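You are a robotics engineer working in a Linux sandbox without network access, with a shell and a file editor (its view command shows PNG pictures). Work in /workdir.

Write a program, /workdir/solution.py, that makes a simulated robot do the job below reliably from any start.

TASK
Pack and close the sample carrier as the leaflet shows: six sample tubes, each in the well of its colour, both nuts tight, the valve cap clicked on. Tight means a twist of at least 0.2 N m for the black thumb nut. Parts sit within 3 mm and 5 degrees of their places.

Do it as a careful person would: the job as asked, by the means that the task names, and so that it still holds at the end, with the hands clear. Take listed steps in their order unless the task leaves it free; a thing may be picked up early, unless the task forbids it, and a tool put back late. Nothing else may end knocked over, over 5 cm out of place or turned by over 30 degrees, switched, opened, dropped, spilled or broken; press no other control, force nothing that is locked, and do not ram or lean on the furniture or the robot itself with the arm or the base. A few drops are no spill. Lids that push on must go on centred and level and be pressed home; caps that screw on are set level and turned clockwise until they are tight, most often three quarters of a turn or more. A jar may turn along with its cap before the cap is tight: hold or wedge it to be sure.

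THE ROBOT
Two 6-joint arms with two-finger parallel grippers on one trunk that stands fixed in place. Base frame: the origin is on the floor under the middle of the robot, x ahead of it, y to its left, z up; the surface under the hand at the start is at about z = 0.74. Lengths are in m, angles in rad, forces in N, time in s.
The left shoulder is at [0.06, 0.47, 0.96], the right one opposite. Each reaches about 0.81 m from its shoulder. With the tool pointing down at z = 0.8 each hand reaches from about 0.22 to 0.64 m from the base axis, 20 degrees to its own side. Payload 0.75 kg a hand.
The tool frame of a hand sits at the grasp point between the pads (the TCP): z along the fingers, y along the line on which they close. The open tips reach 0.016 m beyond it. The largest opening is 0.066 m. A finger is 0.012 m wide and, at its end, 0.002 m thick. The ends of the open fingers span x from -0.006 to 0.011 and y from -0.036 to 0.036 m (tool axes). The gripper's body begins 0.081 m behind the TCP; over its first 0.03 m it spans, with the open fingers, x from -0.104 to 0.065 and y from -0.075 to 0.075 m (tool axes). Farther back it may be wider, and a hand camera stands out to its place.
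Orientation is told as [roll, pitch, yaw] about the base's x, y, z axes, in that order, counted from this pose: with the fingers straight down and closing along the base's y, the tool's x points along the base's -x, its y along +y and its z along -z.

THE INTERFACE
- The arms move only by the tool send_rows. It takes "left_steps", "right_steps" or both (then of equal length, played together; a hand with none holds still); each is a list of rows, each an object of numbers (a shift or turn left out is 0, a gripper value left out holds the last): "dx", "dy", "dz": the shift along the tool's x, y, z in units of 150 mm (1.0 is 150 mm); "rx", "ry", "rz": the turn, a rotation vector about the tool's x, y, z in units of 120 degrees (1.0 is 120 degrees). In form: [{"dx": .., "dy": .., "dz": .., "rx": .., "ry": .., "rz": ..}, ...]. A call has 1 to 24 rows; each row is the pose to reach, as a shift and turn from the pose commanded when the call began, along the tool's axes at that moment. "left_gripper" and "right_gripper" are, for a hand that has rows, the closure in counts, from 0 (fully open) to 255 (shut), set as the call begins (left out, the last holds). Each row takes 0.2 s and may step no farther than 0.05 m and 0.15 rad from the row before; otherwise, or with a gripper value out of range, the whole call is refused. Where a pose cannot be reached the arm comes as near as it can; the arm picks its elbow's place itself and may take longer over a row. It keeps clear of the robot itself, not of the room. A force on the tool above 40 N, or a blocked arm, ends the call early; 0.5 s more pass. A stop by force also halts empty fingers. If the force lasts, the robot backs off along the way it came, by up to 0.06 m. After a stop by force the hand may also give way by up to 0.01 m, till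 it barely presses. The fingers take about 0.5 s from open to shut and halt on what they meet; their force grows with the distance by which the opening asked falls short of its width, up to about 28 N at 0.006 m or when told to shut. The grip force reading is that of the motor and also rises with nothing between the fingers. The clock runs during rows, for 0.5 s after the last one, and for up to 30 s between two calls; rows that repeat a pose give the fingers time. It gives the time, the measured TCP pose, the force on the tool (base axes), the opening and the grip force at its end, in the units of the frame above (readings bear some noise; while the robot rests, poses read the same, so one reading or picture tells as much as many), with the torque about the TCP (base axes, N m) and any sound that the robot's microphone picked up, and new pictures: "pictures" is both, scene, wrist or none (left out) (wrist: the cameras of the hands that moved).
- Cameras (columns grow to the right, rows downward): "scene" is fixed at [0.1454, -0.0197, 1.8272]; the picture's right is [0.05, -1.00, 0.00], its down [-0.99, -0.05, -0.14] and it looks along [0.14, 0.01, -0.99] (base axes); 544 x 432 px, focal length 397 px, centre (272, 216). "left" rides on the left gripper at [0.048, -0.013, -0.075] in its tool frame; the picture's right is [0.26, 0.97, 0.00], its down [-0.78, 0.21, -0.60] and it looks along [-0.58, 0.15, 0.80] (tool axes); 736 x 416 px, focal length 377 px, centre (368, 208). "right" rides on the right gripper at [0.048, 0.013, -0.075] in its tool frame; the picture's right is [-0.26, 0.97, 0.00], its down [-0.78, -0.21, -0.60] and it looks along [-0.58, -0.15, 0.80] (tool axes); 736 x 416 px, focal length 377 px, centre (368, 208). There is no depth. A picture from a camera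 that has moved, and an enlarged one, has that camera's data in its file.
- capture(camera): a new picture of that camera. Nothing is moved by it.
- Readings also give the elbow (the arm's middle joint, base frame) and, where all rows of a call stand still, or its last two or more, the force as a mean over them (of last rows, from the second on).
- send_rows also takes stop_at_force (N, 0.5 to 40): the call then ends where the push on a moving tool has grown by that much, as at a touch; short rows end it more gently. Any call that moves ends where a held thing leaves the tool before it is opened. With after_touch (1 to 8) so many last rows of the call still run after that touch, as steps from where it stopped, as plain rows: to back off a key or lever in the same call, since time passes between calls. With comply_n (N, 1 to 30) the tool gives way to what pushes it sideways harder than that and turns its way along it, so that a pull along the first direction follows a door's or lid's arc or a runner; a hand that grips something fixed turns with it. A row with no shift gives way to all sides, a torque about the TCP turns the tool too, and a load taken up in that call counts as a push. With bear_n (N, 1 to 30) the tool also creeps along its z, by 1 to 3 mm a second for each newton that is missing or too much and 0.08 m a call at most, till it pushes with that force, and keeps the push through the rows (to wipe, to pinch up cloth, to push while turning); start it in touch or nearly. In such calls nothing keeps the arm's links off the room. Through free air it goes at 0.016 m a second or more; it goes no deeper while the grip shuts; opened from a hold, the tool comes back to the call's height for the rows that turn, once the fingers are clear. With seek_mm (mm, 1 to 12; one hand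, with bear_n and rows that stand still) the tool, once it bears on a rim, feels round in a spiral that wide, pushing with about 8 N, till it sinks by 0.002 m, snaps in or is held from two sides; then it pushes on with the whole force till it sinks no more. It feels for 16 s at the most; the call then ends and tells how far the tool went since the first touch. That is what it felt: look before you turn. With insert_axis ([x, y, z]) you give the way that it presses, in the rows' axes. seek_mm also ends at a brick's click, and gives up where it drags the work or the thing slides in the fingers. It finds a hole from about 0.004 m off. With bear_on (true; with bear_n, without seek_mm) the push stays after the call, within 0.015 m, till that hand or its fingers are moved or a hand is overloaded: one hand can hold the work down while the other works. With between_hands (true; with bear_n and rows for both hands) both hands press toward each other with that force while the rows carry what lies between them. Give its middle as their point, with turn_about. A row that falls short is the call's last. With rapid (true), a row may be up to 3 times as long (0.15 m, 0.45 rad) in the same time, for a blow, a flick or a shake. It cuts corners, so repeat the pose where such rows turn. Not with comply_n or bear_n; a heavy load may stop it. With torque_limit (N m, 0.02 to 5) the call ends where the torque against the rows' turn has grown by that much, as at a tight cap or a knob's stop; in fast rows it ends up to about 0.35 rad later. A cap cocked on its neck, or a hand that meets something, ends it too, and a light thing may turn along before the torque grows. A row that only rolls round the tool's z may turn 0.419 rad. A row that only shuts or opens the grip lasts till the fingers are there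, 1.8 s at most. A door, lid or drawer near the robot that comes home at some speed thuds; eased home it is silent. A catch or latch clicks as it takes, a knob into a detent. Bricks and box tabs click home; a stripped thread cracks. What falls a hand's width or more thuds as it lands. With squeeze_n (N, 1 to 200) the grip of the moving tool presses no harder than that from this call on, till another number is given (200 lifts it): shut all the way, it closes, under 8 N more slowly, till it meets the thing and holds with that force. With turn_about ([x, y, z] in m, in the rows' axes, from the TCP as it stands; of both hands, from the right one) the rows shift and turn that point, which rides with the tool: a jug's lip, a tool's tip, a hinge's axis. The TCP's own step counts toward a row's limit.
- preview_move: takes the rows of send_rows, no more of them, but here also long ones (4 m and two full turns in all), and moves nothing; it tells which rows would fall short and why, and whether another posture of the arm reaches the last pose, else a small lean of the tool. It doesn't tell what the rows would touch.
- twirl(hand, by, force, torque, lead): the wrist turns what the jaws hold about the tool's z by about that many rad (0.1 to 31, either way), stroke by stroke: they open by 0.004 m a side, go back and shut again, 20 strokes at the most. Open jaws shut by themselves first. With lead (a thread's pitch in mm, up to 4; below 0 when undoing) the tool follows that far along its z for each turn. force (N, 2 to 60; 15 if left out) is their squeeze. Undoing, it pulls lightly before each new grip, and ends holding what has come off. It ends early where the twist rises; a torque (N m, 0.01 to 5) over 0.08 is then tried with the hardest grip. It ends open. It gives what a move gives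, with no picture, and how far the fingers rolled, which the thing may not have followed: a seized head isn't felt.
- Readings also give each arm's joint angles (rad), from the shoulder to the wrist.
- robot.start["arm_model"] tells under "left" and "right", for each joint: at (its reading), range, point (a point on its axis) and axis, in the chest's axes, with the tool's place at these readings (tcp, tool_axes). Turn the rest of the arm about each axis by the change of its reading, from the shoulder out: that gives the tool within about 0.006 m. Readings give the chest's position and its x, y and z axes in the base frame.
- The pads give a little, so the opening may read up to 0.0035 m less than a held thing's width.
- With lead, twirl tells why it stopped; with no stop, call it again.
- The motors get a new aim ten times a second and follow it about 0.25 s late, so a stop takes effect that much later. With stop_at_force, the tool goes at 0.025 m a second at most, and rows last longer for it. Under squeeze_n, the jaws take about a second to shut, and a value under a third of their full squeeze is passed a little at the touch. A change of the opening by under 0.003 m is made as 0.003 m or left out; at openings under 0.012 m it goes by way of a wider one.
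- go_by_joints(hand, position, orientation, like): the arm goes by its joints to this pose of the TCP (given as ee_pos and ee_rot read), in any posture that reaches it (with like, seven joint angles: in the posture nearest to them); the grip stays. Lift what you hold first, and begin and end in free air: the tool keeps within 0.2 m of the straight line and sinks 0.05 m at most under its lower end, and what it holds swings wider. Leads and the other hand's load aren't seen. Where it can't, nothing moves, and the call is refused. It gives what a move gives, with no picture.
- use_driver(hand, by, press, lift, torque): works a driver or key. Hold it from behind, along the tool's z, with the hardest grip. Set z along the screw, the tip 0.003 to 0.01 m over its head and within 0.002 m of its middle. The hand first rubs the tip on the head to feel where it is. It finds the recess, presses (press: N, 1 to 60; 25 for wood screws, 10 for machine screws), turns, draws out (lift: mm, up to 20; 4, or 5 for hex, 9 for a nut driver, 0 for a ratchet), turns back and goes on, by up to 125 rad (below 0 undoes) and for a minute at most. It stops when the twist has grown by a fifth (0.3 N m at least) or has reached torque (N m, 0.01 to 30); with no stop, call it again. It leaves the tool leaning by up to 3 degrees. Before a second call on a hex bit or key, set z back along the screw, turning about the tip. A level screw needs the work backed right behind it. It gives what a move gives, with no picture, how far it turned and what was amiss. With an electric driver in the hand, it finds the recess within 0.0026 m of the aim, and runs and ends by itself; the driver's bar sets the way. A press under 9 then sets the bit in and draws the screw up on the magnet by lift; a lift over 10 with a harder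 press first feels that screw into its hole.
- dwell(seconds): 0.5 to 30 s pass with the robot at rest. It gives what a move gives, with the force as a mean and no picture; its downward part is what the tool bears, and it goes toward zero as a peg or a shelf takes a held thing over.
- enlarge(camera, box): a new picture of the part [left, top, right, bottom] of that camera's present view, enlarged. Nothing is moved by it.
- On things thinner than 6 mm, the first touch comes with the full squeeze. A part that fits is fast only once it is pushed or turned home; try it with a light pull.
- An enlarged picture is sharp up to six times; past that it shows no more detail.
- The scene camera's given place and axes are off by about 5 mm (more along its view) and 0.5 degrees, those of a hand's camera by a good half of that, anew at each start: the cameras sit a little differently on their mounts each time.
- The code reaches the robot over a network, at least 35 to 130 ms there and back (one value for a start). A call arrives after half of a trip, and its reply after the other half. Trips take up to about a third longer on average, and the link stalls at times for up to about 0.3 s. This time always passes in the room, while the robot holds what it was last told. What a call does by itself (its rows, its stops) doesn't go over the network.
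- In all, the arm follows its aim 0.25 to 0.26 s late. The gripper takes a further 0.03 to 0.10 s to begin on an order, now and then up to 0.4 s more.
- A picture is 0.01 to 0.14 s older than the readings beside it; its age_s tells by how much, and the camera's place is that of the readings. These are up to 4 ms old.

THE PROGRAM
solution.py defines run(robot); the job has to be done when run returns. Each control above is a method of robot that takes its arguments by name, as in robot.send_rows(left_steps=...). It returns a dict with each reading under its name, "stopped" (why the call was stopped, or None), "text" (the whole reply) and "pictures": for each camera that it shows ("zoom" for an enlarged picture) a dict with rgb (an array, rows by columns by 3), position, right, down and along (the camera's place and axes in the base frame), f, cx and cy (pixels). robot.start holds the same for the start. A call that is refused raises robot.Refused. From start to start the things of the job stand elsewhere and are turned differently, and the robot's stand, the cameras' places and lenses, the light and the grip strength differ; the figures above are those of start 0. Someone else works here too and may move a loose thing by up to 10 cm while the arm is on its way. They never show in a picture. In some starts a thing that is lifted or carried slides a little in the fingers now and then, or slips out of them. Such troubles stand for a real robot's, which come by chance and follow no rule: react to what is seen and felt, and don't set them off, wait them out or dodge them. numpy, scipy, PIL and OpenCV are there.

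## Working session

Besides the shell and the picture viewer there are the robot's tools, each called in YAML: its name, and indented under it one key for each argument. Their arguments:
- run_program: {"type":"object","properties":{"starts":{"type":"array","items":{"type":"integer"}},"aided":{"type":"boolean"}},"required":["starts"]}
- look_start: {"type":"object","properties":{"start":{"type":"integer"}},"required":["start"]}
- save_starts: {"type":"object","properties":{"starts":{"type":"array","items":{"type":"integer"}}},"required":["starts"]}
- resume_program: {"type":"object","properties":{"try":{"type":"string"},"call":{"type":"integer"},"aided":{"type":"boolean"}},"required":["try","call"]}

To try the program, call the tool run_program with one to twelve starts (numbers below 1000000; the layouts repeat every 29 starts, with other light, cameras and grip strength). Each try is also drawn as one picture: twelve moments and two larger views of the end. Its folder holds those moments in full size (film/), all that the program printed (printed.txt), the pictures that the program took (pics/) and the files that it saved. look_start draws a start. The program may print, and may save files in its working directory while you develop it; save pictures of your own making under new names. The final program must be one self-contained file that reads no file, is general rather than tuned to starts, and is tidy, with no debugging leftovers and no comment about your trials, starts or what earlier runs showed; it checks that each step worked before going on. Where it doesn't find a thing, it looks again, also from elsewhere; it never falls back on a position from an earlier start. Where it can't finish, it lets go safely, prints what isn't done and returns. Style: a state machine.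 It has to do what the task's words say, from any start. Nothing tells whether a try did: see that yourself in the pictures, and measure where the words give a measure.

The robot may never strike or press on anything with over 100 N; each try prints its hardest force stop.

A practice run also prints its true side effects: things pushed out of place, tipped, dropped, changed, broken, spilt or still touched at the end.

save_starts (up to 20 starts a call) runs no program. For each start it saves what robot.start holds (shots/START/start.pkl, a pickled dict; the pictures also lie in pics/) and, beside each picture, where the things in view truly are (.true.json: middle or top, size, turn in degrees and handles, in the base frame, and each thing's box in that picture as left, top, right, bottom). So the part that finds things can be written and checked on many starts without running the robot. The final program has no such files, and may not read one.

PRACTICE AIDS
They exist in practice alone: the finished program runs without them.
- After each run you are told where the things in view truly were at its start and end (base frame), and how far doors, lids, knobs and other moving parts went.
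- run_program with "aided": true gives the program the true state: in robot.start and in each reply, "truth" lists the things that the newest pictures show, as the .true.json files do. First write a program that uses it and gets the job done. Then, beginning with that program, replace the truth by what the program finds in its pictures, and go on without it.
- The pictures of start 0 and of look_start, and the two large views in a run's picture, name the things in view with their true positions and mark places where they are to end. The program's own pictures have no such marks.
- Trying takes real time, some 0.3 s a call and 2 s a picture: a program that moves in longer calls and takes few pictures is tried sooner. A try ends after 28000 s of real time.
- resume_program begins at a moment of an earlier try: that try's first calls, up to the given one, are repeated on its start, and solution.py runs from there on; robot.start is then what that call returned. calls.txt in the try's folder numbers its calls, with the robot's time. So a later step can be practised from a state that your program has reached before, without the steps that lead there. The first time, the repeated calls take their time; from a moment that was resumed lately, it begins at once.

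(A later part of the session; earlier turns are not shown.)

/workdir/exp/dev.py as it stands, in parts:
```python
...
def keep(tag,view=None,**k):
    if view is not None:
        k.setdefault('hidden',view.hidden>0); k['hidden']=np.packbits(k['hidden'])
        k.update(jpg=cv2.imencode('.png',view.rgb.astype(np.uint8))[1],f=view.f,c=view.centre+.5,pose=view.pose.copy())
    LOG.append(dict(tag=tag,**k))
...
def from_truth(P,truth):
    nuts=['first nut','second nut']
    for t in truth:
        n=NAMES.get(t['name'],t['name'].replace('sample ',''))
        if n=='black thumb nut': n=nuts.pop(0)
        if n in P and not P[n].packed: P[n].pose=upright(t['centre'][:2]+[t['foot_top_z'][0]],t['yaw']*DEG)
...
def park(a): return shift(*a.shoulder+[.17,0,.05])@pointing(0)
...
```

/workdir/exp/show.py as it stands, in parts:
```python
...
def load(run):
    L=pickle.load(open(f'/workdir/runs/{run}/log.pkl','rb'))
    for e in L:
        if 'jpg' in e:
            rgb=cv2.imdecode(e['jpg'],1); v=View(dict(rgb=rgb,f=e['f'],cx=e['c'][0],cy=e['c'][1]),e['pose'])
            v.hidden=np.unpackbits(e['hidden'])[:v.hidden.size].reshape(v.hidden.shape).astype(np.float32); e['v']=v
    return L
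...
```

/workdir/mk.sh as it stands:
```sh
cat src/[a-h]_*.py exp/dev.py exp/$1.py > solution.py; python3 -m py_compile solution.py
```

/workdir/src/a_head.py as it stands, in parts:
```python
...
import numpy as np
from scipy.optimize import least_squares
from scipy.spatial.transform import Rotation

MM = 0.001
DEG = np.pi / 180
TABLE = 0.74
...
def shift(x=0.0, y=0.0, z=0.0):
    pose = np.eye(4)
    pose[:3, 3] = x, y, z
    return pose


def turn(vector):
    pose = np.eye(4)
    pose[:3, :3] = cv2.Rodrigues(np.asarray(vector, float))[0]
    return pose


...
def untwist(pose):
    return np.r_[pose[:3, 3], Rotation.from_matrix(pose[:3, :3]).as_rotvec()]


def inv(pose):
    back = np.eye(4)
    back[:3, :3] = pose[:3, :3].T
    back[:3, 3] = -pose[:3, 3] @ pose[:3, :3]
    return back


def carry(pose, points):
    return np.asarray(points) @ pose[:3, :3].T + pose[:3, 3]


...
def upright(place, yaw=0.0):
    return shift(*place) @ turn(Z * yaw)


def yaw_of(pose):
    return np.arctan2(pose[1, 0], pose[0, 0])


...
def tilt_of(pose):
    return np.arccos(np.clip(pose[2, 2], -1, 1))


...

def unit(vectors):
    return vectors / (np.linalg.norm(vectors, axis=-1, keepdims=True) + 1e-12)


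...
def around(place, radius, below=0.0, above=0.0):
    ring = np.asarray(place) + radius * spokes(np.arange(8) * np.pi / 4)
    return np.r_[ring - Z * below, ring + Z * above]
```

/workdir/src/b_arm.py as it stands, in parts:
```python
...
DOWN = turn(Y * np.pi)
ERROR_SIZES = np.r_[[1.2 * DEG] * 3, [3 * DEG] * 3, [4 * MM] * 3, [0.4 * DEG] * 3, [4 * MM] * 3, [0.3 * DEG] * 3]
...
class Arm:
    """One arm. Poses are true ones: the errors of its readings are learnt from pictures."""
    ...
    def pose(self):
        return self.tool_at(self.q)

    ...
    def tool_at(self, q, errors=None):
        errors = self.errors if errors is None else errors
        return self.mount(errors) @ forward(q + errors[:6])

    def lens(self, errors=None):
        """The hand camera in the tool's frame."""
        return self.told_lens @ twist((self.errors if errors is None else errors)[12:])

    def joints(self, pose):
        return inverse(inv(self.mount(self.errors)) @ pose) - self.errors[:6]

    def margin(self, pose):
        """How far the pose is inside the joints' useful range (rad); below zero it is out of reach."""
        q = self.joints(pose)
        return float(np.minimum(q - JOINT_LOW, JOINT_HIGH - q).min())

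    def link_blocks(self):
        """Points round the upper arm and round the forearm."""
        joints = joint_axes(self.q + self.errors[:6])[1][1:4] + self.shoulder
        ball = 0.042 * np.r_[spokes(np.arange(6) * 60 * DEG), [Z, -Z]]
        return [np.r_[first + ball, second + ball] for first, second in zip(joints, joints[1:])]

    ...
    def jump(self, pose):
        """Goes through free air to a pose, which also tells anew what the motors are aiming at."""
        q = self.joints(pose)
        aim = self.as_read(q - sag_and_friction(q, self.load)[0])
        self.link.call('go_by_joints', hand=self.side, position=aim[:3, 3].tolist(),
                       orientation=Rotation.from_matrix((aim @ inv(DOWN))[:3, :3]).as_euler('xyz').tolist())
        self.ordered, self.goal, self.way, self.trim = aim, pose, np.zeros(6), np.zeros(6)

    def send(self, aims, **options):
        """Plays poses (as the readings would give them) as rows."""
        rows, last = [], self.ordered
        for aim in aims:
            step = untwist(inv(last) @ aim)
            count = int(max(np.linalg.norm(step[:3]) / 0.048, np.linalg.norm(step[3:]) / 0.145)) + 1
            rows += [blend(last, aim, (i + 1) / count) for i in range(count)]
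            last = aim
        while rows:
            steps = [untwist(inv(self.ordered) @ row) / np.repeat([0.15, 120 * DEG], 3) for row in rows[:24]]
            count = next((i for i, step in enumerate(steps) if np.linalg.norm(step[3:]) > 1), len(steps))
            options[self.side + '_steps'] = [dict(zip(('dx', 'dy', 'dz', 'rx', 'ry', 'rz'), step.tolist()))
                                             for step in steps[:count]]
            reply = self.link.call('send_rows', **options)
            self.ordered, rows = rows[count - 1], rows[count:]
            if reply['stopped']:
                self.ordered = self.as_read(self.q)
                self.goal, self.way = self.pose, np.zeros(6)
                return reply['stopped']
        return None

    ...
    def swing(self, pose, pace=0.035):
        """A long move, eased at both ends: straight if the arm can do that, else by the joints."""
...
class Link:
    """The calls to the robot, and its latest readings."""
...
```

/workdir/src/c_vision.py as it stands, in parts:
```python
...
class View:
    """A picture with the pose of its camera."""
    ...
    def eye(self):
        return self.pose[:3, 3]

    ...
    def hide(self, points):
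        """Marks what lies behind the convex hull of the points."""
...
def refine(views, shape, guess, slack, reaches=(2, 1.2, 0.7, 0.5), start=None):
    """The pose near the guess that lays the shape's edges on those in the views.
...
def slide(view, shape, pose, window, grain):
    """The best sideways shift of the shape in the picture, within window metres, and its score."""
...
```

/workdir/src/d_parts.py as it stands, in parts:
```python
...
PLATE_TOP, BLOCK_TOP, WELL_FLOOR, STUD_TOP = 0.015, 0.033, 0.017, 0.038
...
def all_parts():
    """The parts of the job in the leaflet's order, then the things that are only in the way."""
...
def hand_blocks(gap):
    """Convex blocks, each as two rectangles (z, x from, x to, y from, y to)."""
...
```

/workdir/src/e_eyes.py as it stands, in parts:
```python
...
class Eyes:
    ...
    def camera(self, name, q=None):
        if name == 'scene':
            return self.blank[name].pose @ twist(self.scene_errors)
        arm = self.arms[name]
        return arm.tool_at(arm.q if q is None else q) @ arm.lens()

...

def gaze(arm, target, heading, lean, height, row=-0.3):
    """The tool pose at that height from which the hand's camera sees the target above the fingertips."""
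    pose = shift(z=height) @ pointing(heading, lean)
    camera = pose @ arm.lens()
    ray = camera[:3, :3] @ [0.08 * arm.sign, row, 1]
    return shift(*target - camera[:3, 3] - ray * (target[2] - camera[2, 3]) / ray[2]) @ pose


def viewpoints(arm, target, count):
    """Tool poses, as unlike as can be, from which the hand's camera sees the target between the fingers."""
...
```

View /workdir/v/a.png

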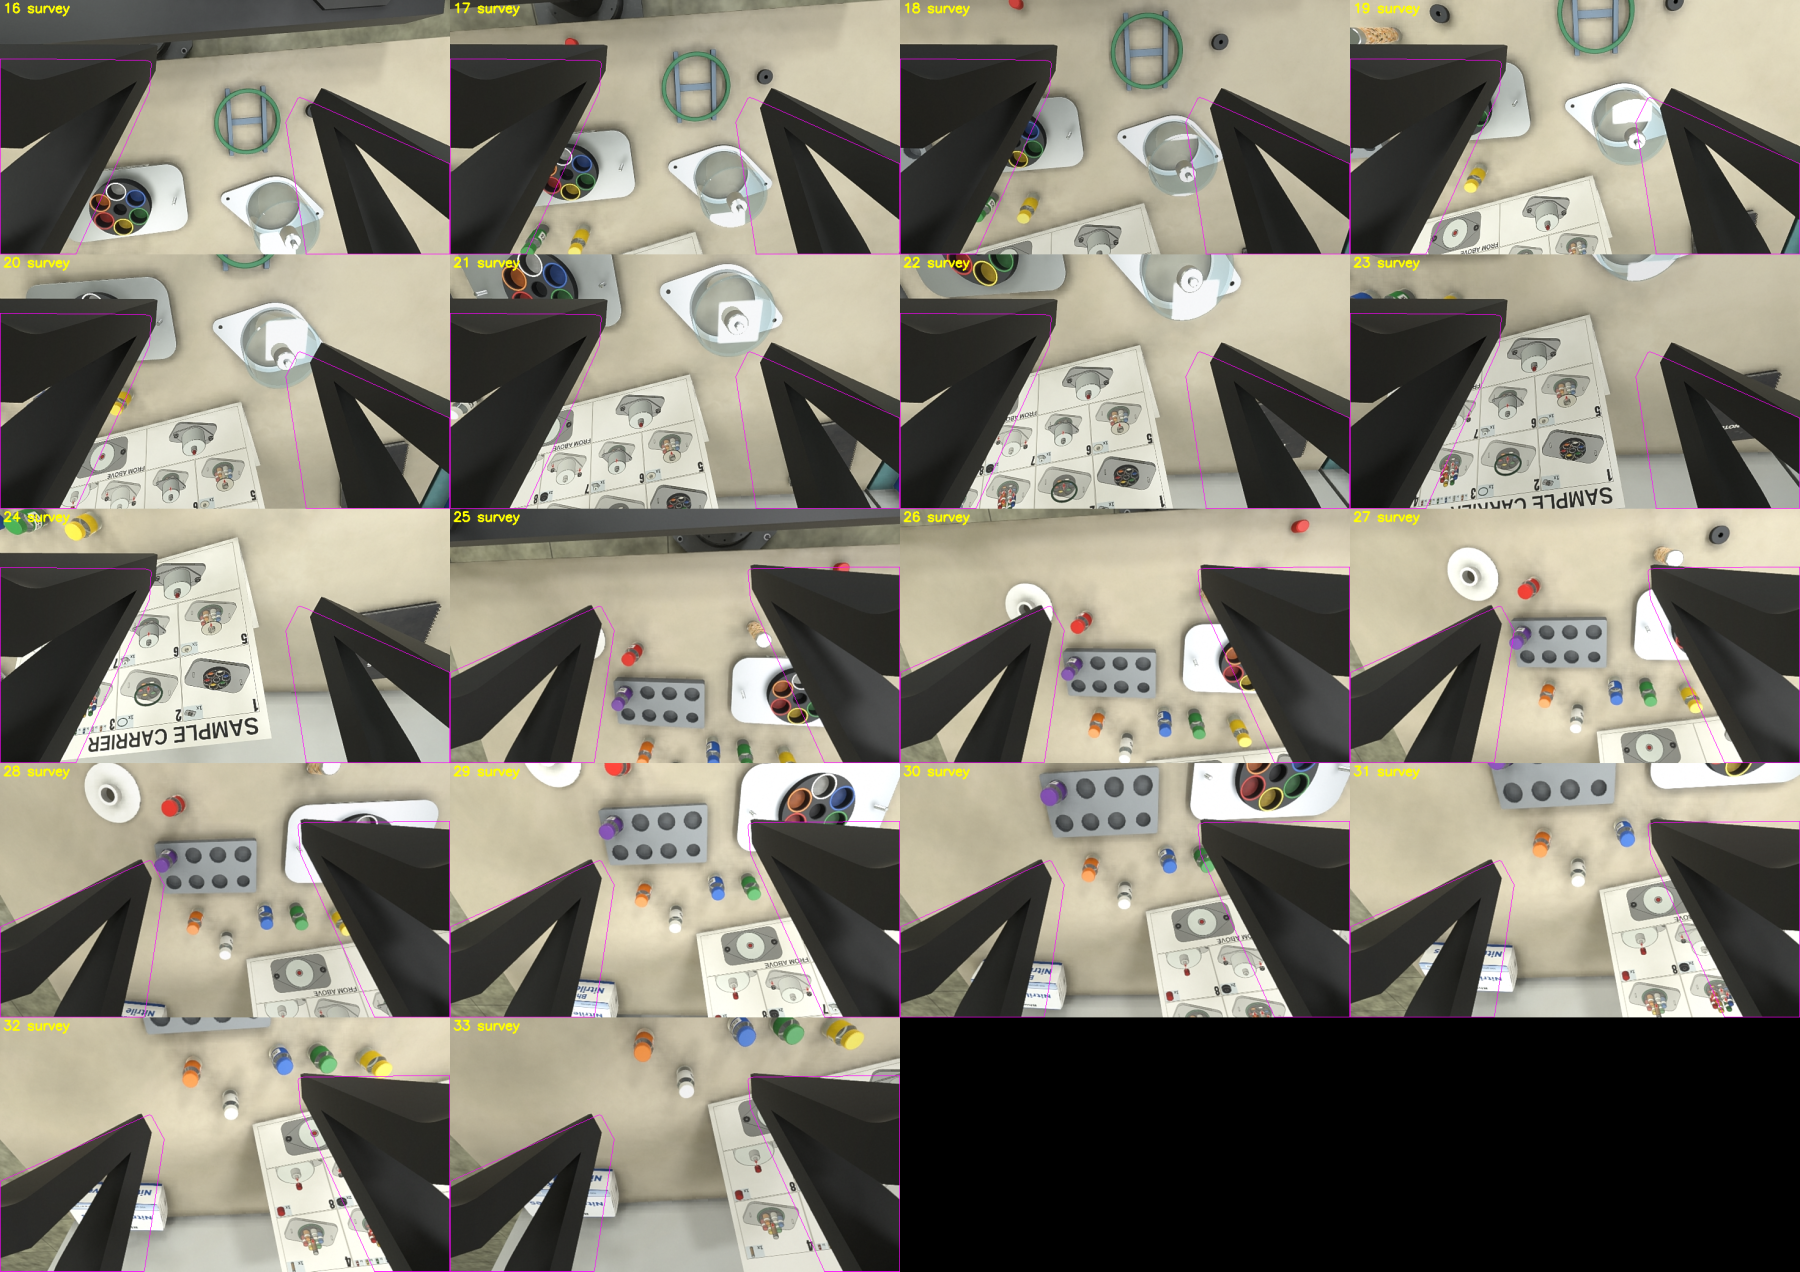

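```bash
cd /workdir/exp && cat > q1.py <<'EOF'
from show import *
for s in range(116,128):
    L=load(f'028_start{s}')
    w=[e for e in L if e['tag']=='world'][0]
    print(s,'base',w['B0'][:2,3],round(yaw_of(w['B0'])/DEG),' '.join('%s%.2f/%d'%(e['cam'][0],e['sup'],e['count']) for e in L if e['tag']=='sight'))
L=load('028_start117')
for e in L:
    if e['tag']=='survey': print(e['cam'],e['q'],e['pose'][:3,3])
EOF
python3 q1.py
```

```text
116 base [0.45 0.1 ] -89 l1.00/474 l0.97/474 l0.97/474 l0.98/474 l0.97/474 l0.99/474 l0.98/474 l0.99/474 l0.97/474 l1.00/474 r0.98/474 r0.96/474 r0.97/474 r0.97/474 r0.97/474 r0.97/474
117 base [0.45 0.09] -90 l1.00/474 l0.97/474 l0.98/474 l0.96/474 l0.97/474 l0.99/474 l0.98/474 l1.00/474 l0.97/474 l1.00/474 r0.00/0 r0.00/0 r0.00/0 r0.00/0 r0.00/0 r0.00/0
118 base [0.44 0.2 ] -96 l1.00/474 l0.97/474 l0.97/474 l0.97/474 l0.98/474 l0.97/474 l0.99/474 l0.99/474 l0.97/474 l1.00/474 r0.97/474 r0.97/474 r0.97/474 r0.97/474 r0.96/474 r0.97/474
119 base [0.48 0.18] -105 l1.00/474 l0.96/474 l0.97/474 l0.98/474 l0.99/474 l0.99/474 l0.98/474 l0.99/474 l1.00/474 l1.00/474 r0.97/474 r0.97/474 r0.96/474 r0.97/474 r0.97/474 r0.96/474
120 base [0.5  0.04] -90 l0.96/474 l0.96/474 l0.97/474 l0.97/474 l0.98/474 l0.97/474 l0.98/474 l1.00/474 l0.97/474 l1.00/474 r0.97/474 r0.96/474 r0.96/474 r0.97/474 r0.97/474 r0.98/474
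121 base [0.6  0.19] -102 l0.96/474 l0.96/474 l0.98/474 l0.97/474 l0.97/474 l0.99/474 l0.99/474 l1.00/474 l0.98/474 l1.00/474 r0.97/474 r0.96/474 r0.95/474 r0.97/474 r0.97/474 r0.96/474
122 base [0.41 0.1 ] 159 l0.96/474 l1.00/474 l0.97/474 l0.97/474 l0.98/474 l0.97/474 l0.98/474 l0.98/474 l0.97/474 l1.00/474 r0.98/474 r0.98/474 r0.96/474 r0.97/474 r0.96/474 r0.96/474
123 base [0.46 0.16] -91 l1.00/474 l0.96/474 l0.97/474 l0.97/474 l0.97/474 l0.98/474 l0.97/474 l1.00/474 l0.98/474 l1.00/474 r0.98/474 r0.97/474 r0.98/474 r0.98/474 r0.96/474 r0.98/474
124 base [0.45 0.07] -88 l1.00/474 l0.97/474 l0.98/474 l0.97/474 l0.97/474 l0.99/474 l0.99/474 l0.99/474 l0.98/474 l1.00/474 r0.97/474 r0.98/474 r0.97/474 r0.97/474 r0.98/474 r0.97/474
125 base [0.59 0.16] -90 l0.96/474 l0.98/474 l0.98/474 l0.98/474 l0.97/474 l0.98/474 l0.99/474 l1.00/474 l0.98/474 l1.00/474 r0.97/474 r0.96/474 r0.97/474 r0.97/474 r0.96/474 r0.97/474
126 base [0.46 0.26] -94 l0.96/474 l0.98/474 l0.97/474 l0.97/474 l0.97/474 l0.97/474 l0.98/474 l0.99/474 l0.97/474 l1.00/474 r0.97/474 r0.97/474 r0.97/474 r0.98/474 r0.97/474 r0.97/474
127 base [0.5  0.06] -89 l0.98/474 l0.98/474 l0.97/474 l0.98/474 l0.99/474 l0.99/474 l1.00/474 l1.00/474 l0.98/474 l1.00/474 r0.96/474 r0.96/474 r0.96/474 r0.97/474 r0.97/474 r0.98/474
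left [-0.72 -0.07  1.67 -0.17  1.88 -0.48] [0.22 0.26 1.16]
left [-0.65 -0.02  1.59 -0.12  1.85 -0.4 ] [0.26 0.27 1.15]
left [-0.59  0.03  1.51 -0.08  1.82 -0.34] [0.29 0.27 1.15]
left [-0.53  0.1   1.42 -0.05  1.79 -0.27] [0.32 0.28 1.15]
left [-0.48  0.16  1.34 -0.02  1.75 -0.22] [0.36 0.29 1.15]
left [-0.43  0.23  1.23 -0.    1.72 -0.17] [0.39 0.29 1.14]
left [-0.39  0.32  1.1   0.    1.7  -0.12] [0.43 0.3  1.14]
left [-0.35  0.42  0.94  0.01  1.69 -0.09] [0.46 0.3  1.14]
left [-0.32  0.56  0.72  0.01  1.74 -0.06] [0.5  0.31 1.14]
right [1.01 0.43 0.97 0.28 2.   0.83] [ 0.22 -0.08  1.16]
right [0.95 0.47 0.89 0.21 2.   0.76] [ 0.26 -0.09  1.16]
right [0.9  0.51 0.81 0.15 2.   0.69] [ 0.29 -0.09  1.15]
right [0.84 0.59 0.68 0.1  2.02 0.62] [ 0.32 -0.1   1.15]
right [0.79 0.68 0.5  0.06 2.05 0.56] [ 0.36 -0.11  1.15]
right [0.75 0.8  0.29 0.03 2.09 0.49] [ 0.39 -0.12  1.14]
right [ 0.7   0.84  0.22 -0.01  2.06  0.43] [ 0.41 -0.13  1.13]
right [ 0.66  0.86  0.21 -0.03  2.    0.38] [ 0.44 -0.14  1.13]
right [ 0.62  0.88  0.2  -0.05  1.94  0.33] [ 0.46 -0.16  1.11]
```

```bash
cd /workdir/exp && python3 show.py 028_start117 "tag=='sight'" 4 16; ls ../runs/028_start117/pics | head -50 | tr '\n' ' '; cat ../runs/028_start117/pics/*_zoom.json | tail -c 600
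```

```text
16
000_left.json 000_left.png 000_right.json 000_right.png 000_scene.json 000_scene.png 005_zoom.json 005_zoom.png 007_zoom.json 007_zoom.png 009_zoom.json 009_zoom.png 011_zoom.json 011_zoom.png 014_zoom.json 014_zoom.png 016_zoom.json 016_zoom.png 018_zoom.json 018_zoom.png 020_zoom.json 020_zoom.png 023_zoom.json 023_zoom.png 027_zoom.json 027_zoom.png 029_zoom.json 029_zoom.png 031_zoom.json 031_zoom.png 033_zoom.json 033_zoom.png 036_zoom.json 036_zoom.png 038_zoom.json 038_zoom.png 040_zoom.json 040_zoom.png 043_zoom.json 043_zoom.png 045_zoom.json 045_zoom.png 051_zoom.json 051_zoom.png 054_zoom.json 054_zoom.png 056_zoom.json 056_zoom.png 059_zoom.json 059_zoom.png n": [0.5372, -0.4283, 1.1511], "right": [-0.1205, 0.9922, 0.0328], "down": [0.7191, 0.0645, 0.6919], "along": [0.6844, 0.1069, -0.7212], "f": 2256.6, "cx": -1466.0, "cy": 1244.6, "age_s": 0.032}{"position": [0.5349, -0.4307, 1.1552], "right": [-0.0774, 0.9922, 0.0975], "down": [0.7152, -0.0128, 0.6987], "along": [0.6946, 0.1239, -0.7086], "f": 2256.6, "cx": -1466.0, "cy": 1244.6, "age_s": 0.04}{"position": [0.5356, -0.4297, 1.1554], "right": [-0.0728, 0.9919, 0.1041], "down": [0.7101, -0.0217, 0.7037], "along": [0.7003, 0.1252, -0.7028], "f": 2256.6, "cx": -1466.0, "cy": 1244.6, "age_s": 0.05}
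```

View /workdir/runs/028_start117/film.png

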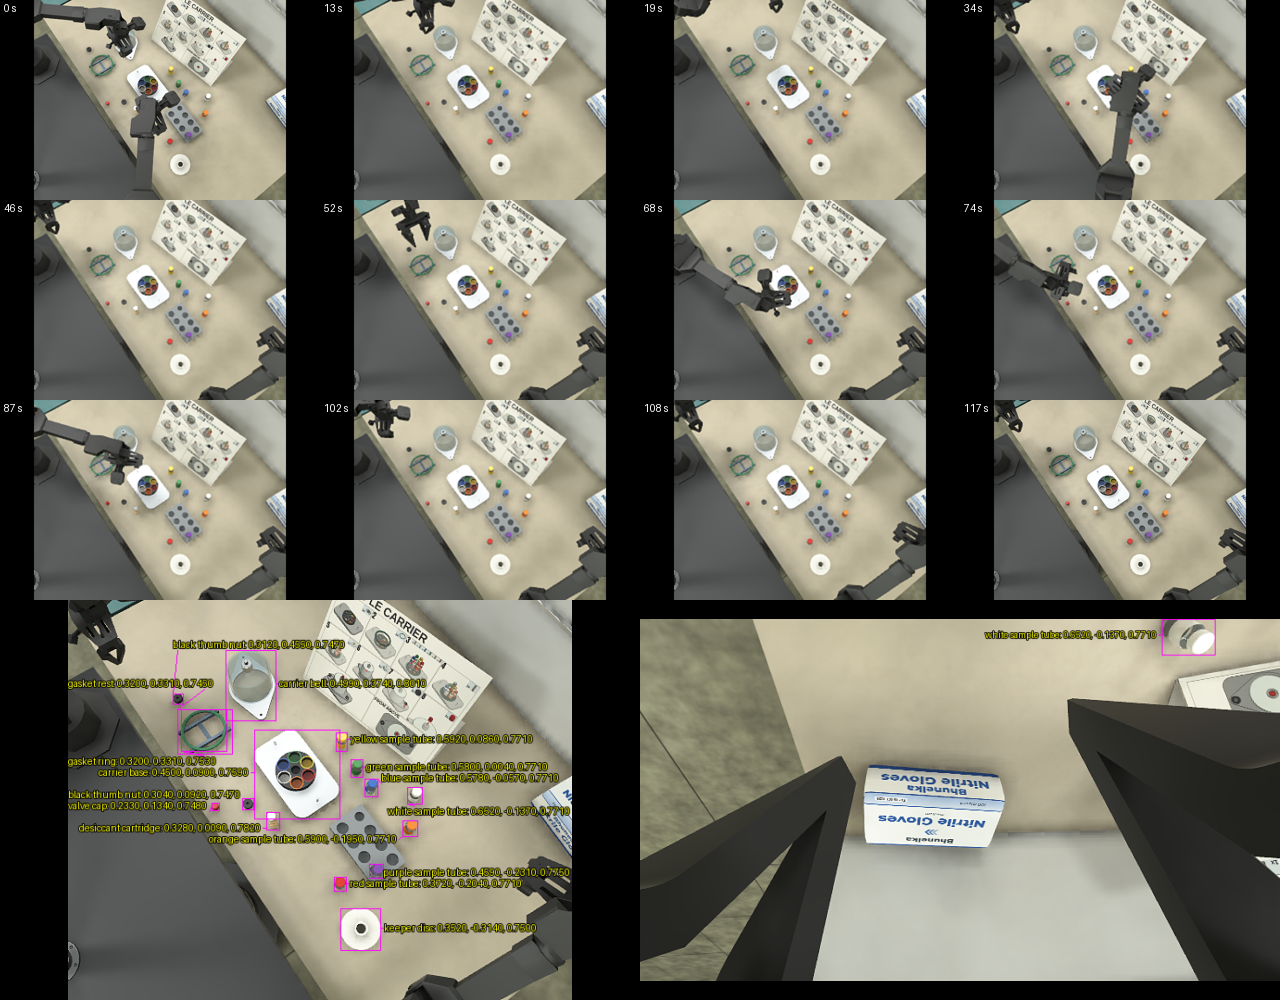

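```bash
cd /workdir/exp && cat > q1.py <<'EOF'
from show import *
U=np.repeat([1000,1/DEG],3)
for s in (119,126,118):
    L=load(f'028_start{s}')
    w=[e for e in L if e['tag']=='world'][0]
    print(s,{k:(v/ERROR_SIZES).round(1) for k,v in w['errors'].items()})
    for e in L:
        if e['tag']=='sight': print(e['cam'],untwist(inv(w['B0'])@e['fit'])*U, e['pose'][:3,3])
EOF
python3 q1.py; for s in 116 118 119 120 121 122 123 124 125 126 127; do tail -1 ../runs/028_start$s/printed.txt; done
```

```text
119 {'left': array([ 0.6, -0.8, -0.1,  0.1,  1.3,  0.8,  0.3, -0.1,  0.1,  0.7,  2.5,  0.2, -0.2,  0.3, -0.6,  1.4,  0.3,  0.4]), 'right': array([ 0.9, -0.1, -0.1, -0.3, -0.3,  0.2, -0.3,  0.1,  0.2, -0.4,  0.3,  0.3,  0. , -0.3, -0.6,  0.2, -0.1, -0. ])}
left [-12.28   9.3    2.84   1.31   0.23   4.42] [0.43 0.37 1.03]
left [20.57  1.56 -2.06  2.38 -2.51  0.66] [0.34 0.08 1.02]
left [ 3.   -9.65 -1.54  0.47  0.31  1.17] [0.56 0.18 1.08]
left [ -2.8  -12.62  -1.11   0.15   0.69   0.57] [0.25 0.25 1.01]
left [  2.38 -10.16   1.76   0.63  -0.18   0.07] [0.29 0.29 0.95]
left [  0.6  -10.24  -0.47   0.65   0.21   0.27] [0.34 0.32 1.03]
left [  3.38 -12.63  -1.15   0.04  -0.28  -0.03] [0.38 0.2  1.01]
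left [  3.74 -13.46  -0.8    0.02  -0.51   0.08] [0.57 0.35 0.96]
left [  3.27 -11.04   0.13  -0.08  -0.32   0.17] [0.44 0.25 1.06]
left [  2.41 -11.24  -0.48  -0.11  -0.18   0.03] [0.42 0.36 1.01]
right [ 2.7  -3.66 -1.04 -1.02 -0.26  0.66] [ 0.54 -0.01  0.97]
right [ 0.75 -6.37 -5.39 -0.94 -0.68  0.41] [ 0.44 -0.05  0.96]
right [-4.21 -9.46 -0.26 -0.08  0.02  1.13] [ 0.34 -0.04  0.98]
right [-4.4  -9.33  0.53 -0.11  0.11  1.15] [0.33 0.01 0.96]
right [-4.77 -9.16  0.69 -0.11  0.18  1.06] [ 0.29 -0.01  0.99]
right [-4.52 -7.49  0.83  0.17  0.09  1.09] [0.34 0.13 1.06]
126 {'left': array([ 0.7, -0.6,  0.2, -0.9,  0.4,  2. ,  0.3, -0. ,  0.4, -0.5,  1.6,  0.2, -0.1, -0.1,  0.2,  0.1,  0.2,  0.3]), 'right': array([ 0.9,  0.2, -0. , -0.8, -0.3,  0.8, -0.3,  0. , -0.4,  0.2, -0.6,  0.3, -0.7,  0.4,  1.1, -0.3,  0.2,  0.3])}
left [16.22  1.86  4.26  1.99 -2.71  2.01] [0.25 0.17 0.98]
left [  9.44 -19.06  -9.73  -2.77  -1.09   1.08] [0.39 0.44 1.03]
left [ 5.17 -6.42 -1.63 -0.15  0.68  0.72] [0.52 0.28 1.06]
left [ 7.43 -6.18  0.06  0.39  0.09 -0.09] [0.42 0.04 0.99]
left [ 6.61 -6.16 -0.01  0.1   0.1  -0.1 ] [0.26 0.26 1.03]
left [ 7.55 -6.49  0.12  0.15  0.3  -0.08] [0.39 0.24 1.02]
left [ 8.6  -7.59  0.2  -0.    0.04 -0.58] [0.31 0.38 1.02]
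left [ 8.11 -7.42  0.27 -0.02  0.13 -0.52] [0.35 0.36 1.  ]
left [ 8.   -7.27  0.35  0.08  0.12 -0.48] [0.56 0.22 1.05]
left [ 7.57 -7.12  0.01  0.03  0.18 -0.45] [0.38 0.43 1.01]
right [11.14  3.87  1.68 -1.04  0.08  0.8 ] [0.47 0.06 1.  ]
right [ 8.18 -8.93 -4.41 -0.98 -0.4   1.17] [0.41 0.01 1.  ]
right [ 0.94 -3.45  1.07  0.04  0.11  0.48] [0.34 0.03 0.98]
right [ 2.2  -2.55  0.13  0.09 -0.21  0.47] [0.32 0.03 0.98]
right [ 2.23 -2.08  0.13  0.04 -0.19  0.49] [0.36 0.1  1.02]
right [ 2.97 -2.61 -0.55  0.05 -0.32  0.51] [0.26 0.16 1.01]
118 {'left': array([-0.9,  0.1, -0.2,  1.2,  0.1,  0. , -0.3, -0.1, -0. ,  0.8, -0.2, -0.3,  0.4, -0.8, -0.5, -0.6, -0.4, -0.3]), 'right': array([-0.8,  0.5, -0. ,  1.1,  0.3, -0.2,  0.3,  0.1,  0.3,  0.6, -1.2, -0.3,  0.8,  0.3,  0.8, -1.1, -0. , -0.1])}
left [ 0.47  7.06  8.31 -0.04 -3.33  3.36] [0.39 0.38 1.03]
left [-14.9   -9.16 -11.23  -2.43  -0.94   2.02] [0.22 0.14 0.98]
left [-8.04  4.15  0.57  0.42 -1.23  0.06] [0.5  0.21 1.06]
left [-11.78   3.69   0.74   0.05   0.04   0.95] [ 0.36 -0.01  0.99]
left [-11.99   2.44  -0.41  -0.04   0.04   0.89] [0.23 0.22 1.03]
left [-13.46   4.06   0.63  -0.04   0.19   0.91] [0.36 0.19 1.02]
left [-11.93   3.67   0.08  -0.11   0.08   0.85] [0.3  0.34 1.02]
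left [-11.66   4.36   0.32  -0.     0.09   1.11] [0.34 0.32 1.  ]
left [-11.89   4.1   -0.05   0.05   0.13   1.  ] [0.48 0.23 1.02]
left [-11.52   4.24   0.28  -0.01   0.06   1.  ] [0.39 0.38 1.02]
right [-2.56  5.17 -5.66  2.72 -1.32  0.05] [0.53 0.02 0.97]
right [-14.59  -2.22  13.32   2.11   0.96   1.34] [ 0.4  -0.    1.02]
right [ 0.5  -2.42 -4.06 -0.28 -0.14  0.26] [ 0.39 -0.04  0.98]
right [-3.04 -2.98 -0.01 -0.44 -0.06 -0.17] [0.27 0.04 0.97]
right [-2.74 -1.34 -0.06  0.06  0.21 -0.04] [0.4  0.08 1.08]
right [-3.22 -3.13 -0.39 -0.32  0.15 -0.03] [0.21 0.17 0.96]
resid [0.52 0.42 0.6  0.48 0.47 0.54] base [1.95 2.49 0.   0.   0.   0.15] t 138.5
resid [0.96 0.94 0.62 0.38 0.33 0.74] base [-2.96 -1.7   0.    0.    0.   -0.16] t 144.9
resid [4.06 2.72 1.84 0.82 0.89 1.08] base [-3.79 -8.7   0.    0.    0.    1.05] t 132.7
resid [0.58 0.73 0.66 0.3  0.4  0.54] base [ 0.35  1.85  0.    0.    0.   -0.12] t 132.2
resid [0.89 1.24 1.19 0.51 0.57 0.64] base [ 0.85  4.44  0.    0.    0.   -0.39] t 129.0
resid [0.81 0.85 0.63 0.39 0.35 0.49] base [4.64 1.22 0.   0.   0.   0.16] t 133.2
resid [0.97 0.65 0.55 0.28 0.36 0.39] base [-3.01 -1.18  0.    0.    0.   -0.06] t 140.3
resid [0.99 1.25 0.97 0.48 0.45 0.56] base [ 3.25 -4.8   0.    0.    0.   -0.59] t 139.3
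resid [1.03 1.05 0.64 0.39 0.61 0.55] base [ 0.01 -3.72  0.    0.    0.    0.56] t 129.1
resid [1.7  0.61 0.75 0.49 0.68 0.46] base [ 1.4  -2.91  0.    0.    0.    0.51] t 132.1
resid [0.69 0.63 0.78 0.35 0.49 0.46] base [ 0.68  1.14  0.    0.    0.   -0.44] t 132.9
```

```bash
cd /workdir && cp -r src src_c4 && python3 - <<'EOF'
import re
s=open('src/e_eyes.py').read()
head='''
# ---------------------------------------------------------------- the hand cameras and their calibration

class Eyes:
    """Takes pictures, and learns from sights of the wells where the cameras and hands truly are."""

    def __init__(self, link, arms):
        self.link, self.arms = link, arms
        self.frames = {side: View(link.reply['pictures'][side]) for side in arms}
        self.sights = []

    def look(self, arm, points=None):
        """A picture of that hand's camera, enlarged so that it just holds the points."""
        frame = self.frames[arm.side]
        corner, size = np.zeros(2), frame.size
        if points is not None:
            pixels = frame.pixels(carry(frame.pose @ inv(arm.camera(arm.q)), points))
            low, high = np.clip(pixels.min(0), 0, frame.size), np.clip(pixels.max(0), 0, frame.size)
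            size = frame.size * np.clip(((high - low) / frame.size).max(), 1 / 6, 1)
            corner = np.clip((low + high - size) / 2, 0, frame.size - size)
        box = np.round(np.r_[corner, corner + size]).astype(int).tolist()
        view = View(self.link.call('enlarge', camera=arm.side, box=box)['pictures']['zoom'], arm.camera(arm.q))
        view.source = arm, arm.q
        for other in self.arms.values():
            blocks = carry(other.pose, hand_blocks(other.gap))
            for block in blocks[4:] if other is arm else [*blocks, *other.link_blocks()]:
                view.hide(block)
        return view

    def sight(self, arm, base, window):
        """Looks at the wells, which may be that far from where they are thought; gives the view and their pose."""
        view = self.look(arm, around(carry(base, Z * BLOCK_TOP), 0.06 + window))
        shares = (-0.04, 0, 0.04) if window > 0.02 else (0,)
        guesses = [shift(*(view.eye - base[:3, 3]) * near) @ base @ turn(Z * yaw * 70 * DEG)
                   for near in shares for yaw in shares]
        guess = max((slide(view, well_rings, guess, window + 0.005, MM) for guess in guesses), key=first)[1]
        fit = refine([view], well_rings, guess, [0.02] * 3 + [0.1] * 3, (2, 1.2, 0.8, 0.6, 0.4, 0.4))
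        keep('sight', view, name='base', fit=fit.pose, sup=fit.support, count=fit.count, cam=arm.side)
        if fit.support < 0.7 or fit.count < 250:
            return view, None
        spread = 0.5 * np.linalg.inv(fit.information) + np.diag(np.repeat([0.15 * MM, 0.06 * DEG], 3) ** 2)
        self.sights.append((arm, arm.q, inv(fit.pose) @ view.pose, np.linalg.cholesky(np.linalg.inv(spread)).T))
        return view, fit.pose

    def calibrate(self, base):
        """Fits the errors of both arms to all sights; gives the base's pose and how badly each sight agrees."""
        sizes = np.r_[ERROR_SIZES, ERROR_SIZES, 0.05, 0.05, 0.2]

        def unpack(scaled):
            values = scaled * sizes
            return dict(left=values[:18], right=values[18:36]), base @ upright([*values[36:38], 0], values[38])

        def misses(scaled):
            errors, placed = unpack(scaled)
            return np.array([whiten @ untwist(camera_from_base @ inv(arm.camera(q, errors[arm.side])) @ placed)
                             for arm, q, camera_from_base, whiten in self.sights])

        scaled = np.r_[self.arms['left'].errors, self.arms['right'].errors, 0, 0, 0] / sizes
        for lenience in (1e6, 1e6, 25, 9):
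            miss = misses(scaled)
            slopes = np.array([(misses(scaled + nudge) - miss).ravel() * 1e3 for nudge in 1e-3 * np.eye(len(sizes))])
            trusted = slopes * np.repeat(1 / (1 + np.square(miss).mean(1) / lenience), 6)
            scaled -= np.linalg.solve(trusted @ slopes.T + np.eye(len(sizes)), trusted @ miss.ravel() + scaled)
        errors, placed = unpack(scaled)
        for side, arm in self.arms.items():
            aimed = arm.joints(arm.goal)
            arm.errors = errors[side]
            arm.goal = arm.tool_at(aimed)
        return placed, np.sqrt(np.square(misses(scaled)).mean(1))


'''
s=head+s[s.index('def gaze'):]
s=s.rstrip('\n')+'''


def survey_poses(arm, aside, height):
    """A row of tool poses from which the hand's camera sees its half of the table."""
    poses = []
    for ahead in np.linspace(0.22, 0.64, 8):
        target = np.array([ahead, 0.07 + 0.26 * arm.sign + aside, TABLE])
        tries = [gaze(arm, target, -15 * DEG * arm.sign, ahead - 0.58 + more, height) for more in np.arange(12) * 4 * DEG]
        poses += [pose for pose in tries if arm.margin(pose) > 0.08][:1]
    return poses
'''
open('src/e_eyes.py','w').write(s)
s=open('src/b_arm.py').read()
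s=s.replace('''    def joints(self, pose):''','''    def camera(self, q, errors=None):
        return self.tool_at(q, errors) @ self.lens(errors)

    def joints(self, pose):''')
s=s.replace('''    def send(self, aims, **options):''','''    def back_off(self, rise):
        """Rises from wherever the arm was stopped, and takes up its aim anew."""
        up = self.pose[2, :3] * rise / 0.15
        self.link.call('send_rows', **{self.side + '_steps': [dict(zip(('dx', 'dy', 'dz'), (up * share).tolist()))
                                                              for share in (0.25, 0.5, 0.75, 1, 1)]})
        self.jump(self.pose)

    def send(self, aims, **options):''')
open('src/b_arm.py','w').write(s)
s=open('src/a_head.py').read()
s=s.replace("from scipy.optimize import least_squares\n","")
s=s.replace('''def unit(vectors):''','''def first(entry):
    return entry[0]


def unit(vectors):''')
open('src/a_head.py','w').write(s)
EOF
cat > exp/e21.py <<'EOF'
def job(robot):
    link=Link(robot); arms={s:Arm(link,s) for s in('left','right')}; eyes=Eyes(link,arms); P=all_parts(); seen={}
    oc=link.call
    def call(name,**k):
        r=oc(name,**k)
        for t in r.get('truth',[]): seen[t['name'],tuple(t['centre']) if 'nut' in t['name'] else 0]=t
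        return r
    link.call=call
    for a in arms.values(): a.jump(park(a))
    views=[]
    for a in arms.values():
        for p in survey_poses(a,0,1.07):
            a.swing(p); views.append(eyes.look(a))
        a.swing(park(a))
    raw=[v.pose for v in views]; from_truth(P,list(seen.values())); base=B0=P['base'].pose
    for a,n in zip(arms.values(),(10,6)):
        for i,p in enumerate(viewpoints(a,base[:3,3]+Z*BLOCK_TOP,n)):
            st=a.swing(p); v,f=eyes.sight(a,base,.045 if i<3 else .012)
            if f is None: print('bad')
            if i<3 or i==n-1 or i==5: base,res=eyes.calibrate(base)
        a.swing(park(a))
    print('resid %.1f %.1f'%(res.mean(),res.max()),(untwist(inv(B0)@base)*UNITS)[[0,1,5]],len(views))
    for v,r in zip(views,raw):
        a,q=v.source; v.pose=a.camera(q); keep('survey',v,cam=a.side,raw=r,q=q)
    keep('world',truth=list(seen.values()),B0=B0,base=base,errors={s:a.errors for s,a in arms.items()},sights=[(a.side,*r) for a,*r in eyes.sights],lens={s:a.told_lens for s,a in arms.items()})
EOF
sh mk.sh e21; sed -n 1,30p exp/p1.py
```

```text
from t1 import *
exec(open('/workdir/src/f_plan.py').read())
import json
TR=json.load(open('/workdir/truth.json'))
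class FA(Arm):
    def __init__(s,side): s.side=side; s.sign=1 if side=='left' else -1; s.shoulder=np.array([.06,.47*s.sign,.96]); s.errors=np.zeros(18)
L,R=FA('left'),FA('right')
NAMES={'carrier base':'base','gasket ring':'gasket','desiccant cartridge':'desiccant','keeper disc':'keeper','carrier bell':'bell','sample holder':'holder'}
def world(s):
    P=all_parts(); nuts=['first nut','second nut']
    for t in TR[str(s)]:
        n=NAMES.get(t['name'],t['name'].replace('sample ',''))
        if n=='black thumb nut': n=nuts.pop(0)
        if n in P: P[n].pose=upright(t['centre'][:2]+[t['foot_top_z'][0]],t['yaw']*DEG)
    for c,k in zip(('yellow','green','blue','white','orange','red'),(1,2,3,4,5,0)): P[c+' tube'].station=WELLS[k]
    return P
def desc(p):
    h=lambda T:round(np.arctan2(-T[1,0],-T[0,0])/DEG)
    return '%s l%d h%d/%d c%.1f'%(p.arm.side[0],round(np.arcsin(p.take[2,0]*-1)/DEG),h(p.take),h(p.put),p.cost) if p else 'NONE'
if __name__=='__main__':
  for s in map(int,sys.argv[1:]):
    P=world(s); out=[]; t0=time.time()
    for part in list(P.values())[:13]:
        if 'nut' in part.name or part.pose is None: continue
        goal=part.release(P['base'].pose); p=plan_move(P,L,part,goal); txt=''
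        if not p or p.cost>2.5:
            opts=[]
            for spot in free_spots(P,part):
                r=plan_move(P,R,part,shift(*spot)); 
                if not r: continue
```

```bash
cd /workdir && sed -i 's/^def first(entry):/def by_score(entry):/' src/a_head.py && sed -i 's/key=first)/key=by_score)/' src/e_eyes.py && sh mk.sh e21 && cd exp && cat > q2.py <<'EOF'
from t1 import *
exec(open('/workdir/src/e_eyes.py').read())
class R: start=pickle.load(open('/workdir/shots/0/start.pkl','rb'))
link=Link(R)
for s in ('left','right'):
    a=Arm(link,s)
    for p in survey_poses(a,0,1.07): print(s,p[:3,3],round(tilt_of(p@DOWN)/DEG),round(a.margin(p),2))
EOF
python3 q2.py
```

```text
left [0.24 0.27 1.07] 21 0.23
left [0.28 0.27 1.07] 17 0.26
left [0.32 0.28 1.07] 14 0.28
left [0.36 0.28 1.07] 10 0.31
left [0.4  0.29 1.07] 7 0.33
left [0.44 0.29 1.07] 3 0.35
left [0.48 0.3  1.07] 0 0.36
left [0.52 0.3  1.07] 3 0.26
right [ 0.24 -0.13  1.07] 21 0.18
right [ 0.28 -0.13  1.07] 17 0.18
right [ 0.32 -0.14  1.07] 14 0.17
right [ 0.36 -0.14  1.07] 10 0.17
right [ 0.4  -0.15  1.07] 7 0.15
right [ 0.42 -0.16  1.07] 1 0.3
right [ 0.46 -0.16  1.07] 4 0.17
right [ 0.47 -0.17  1.07] 11 0.37
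```

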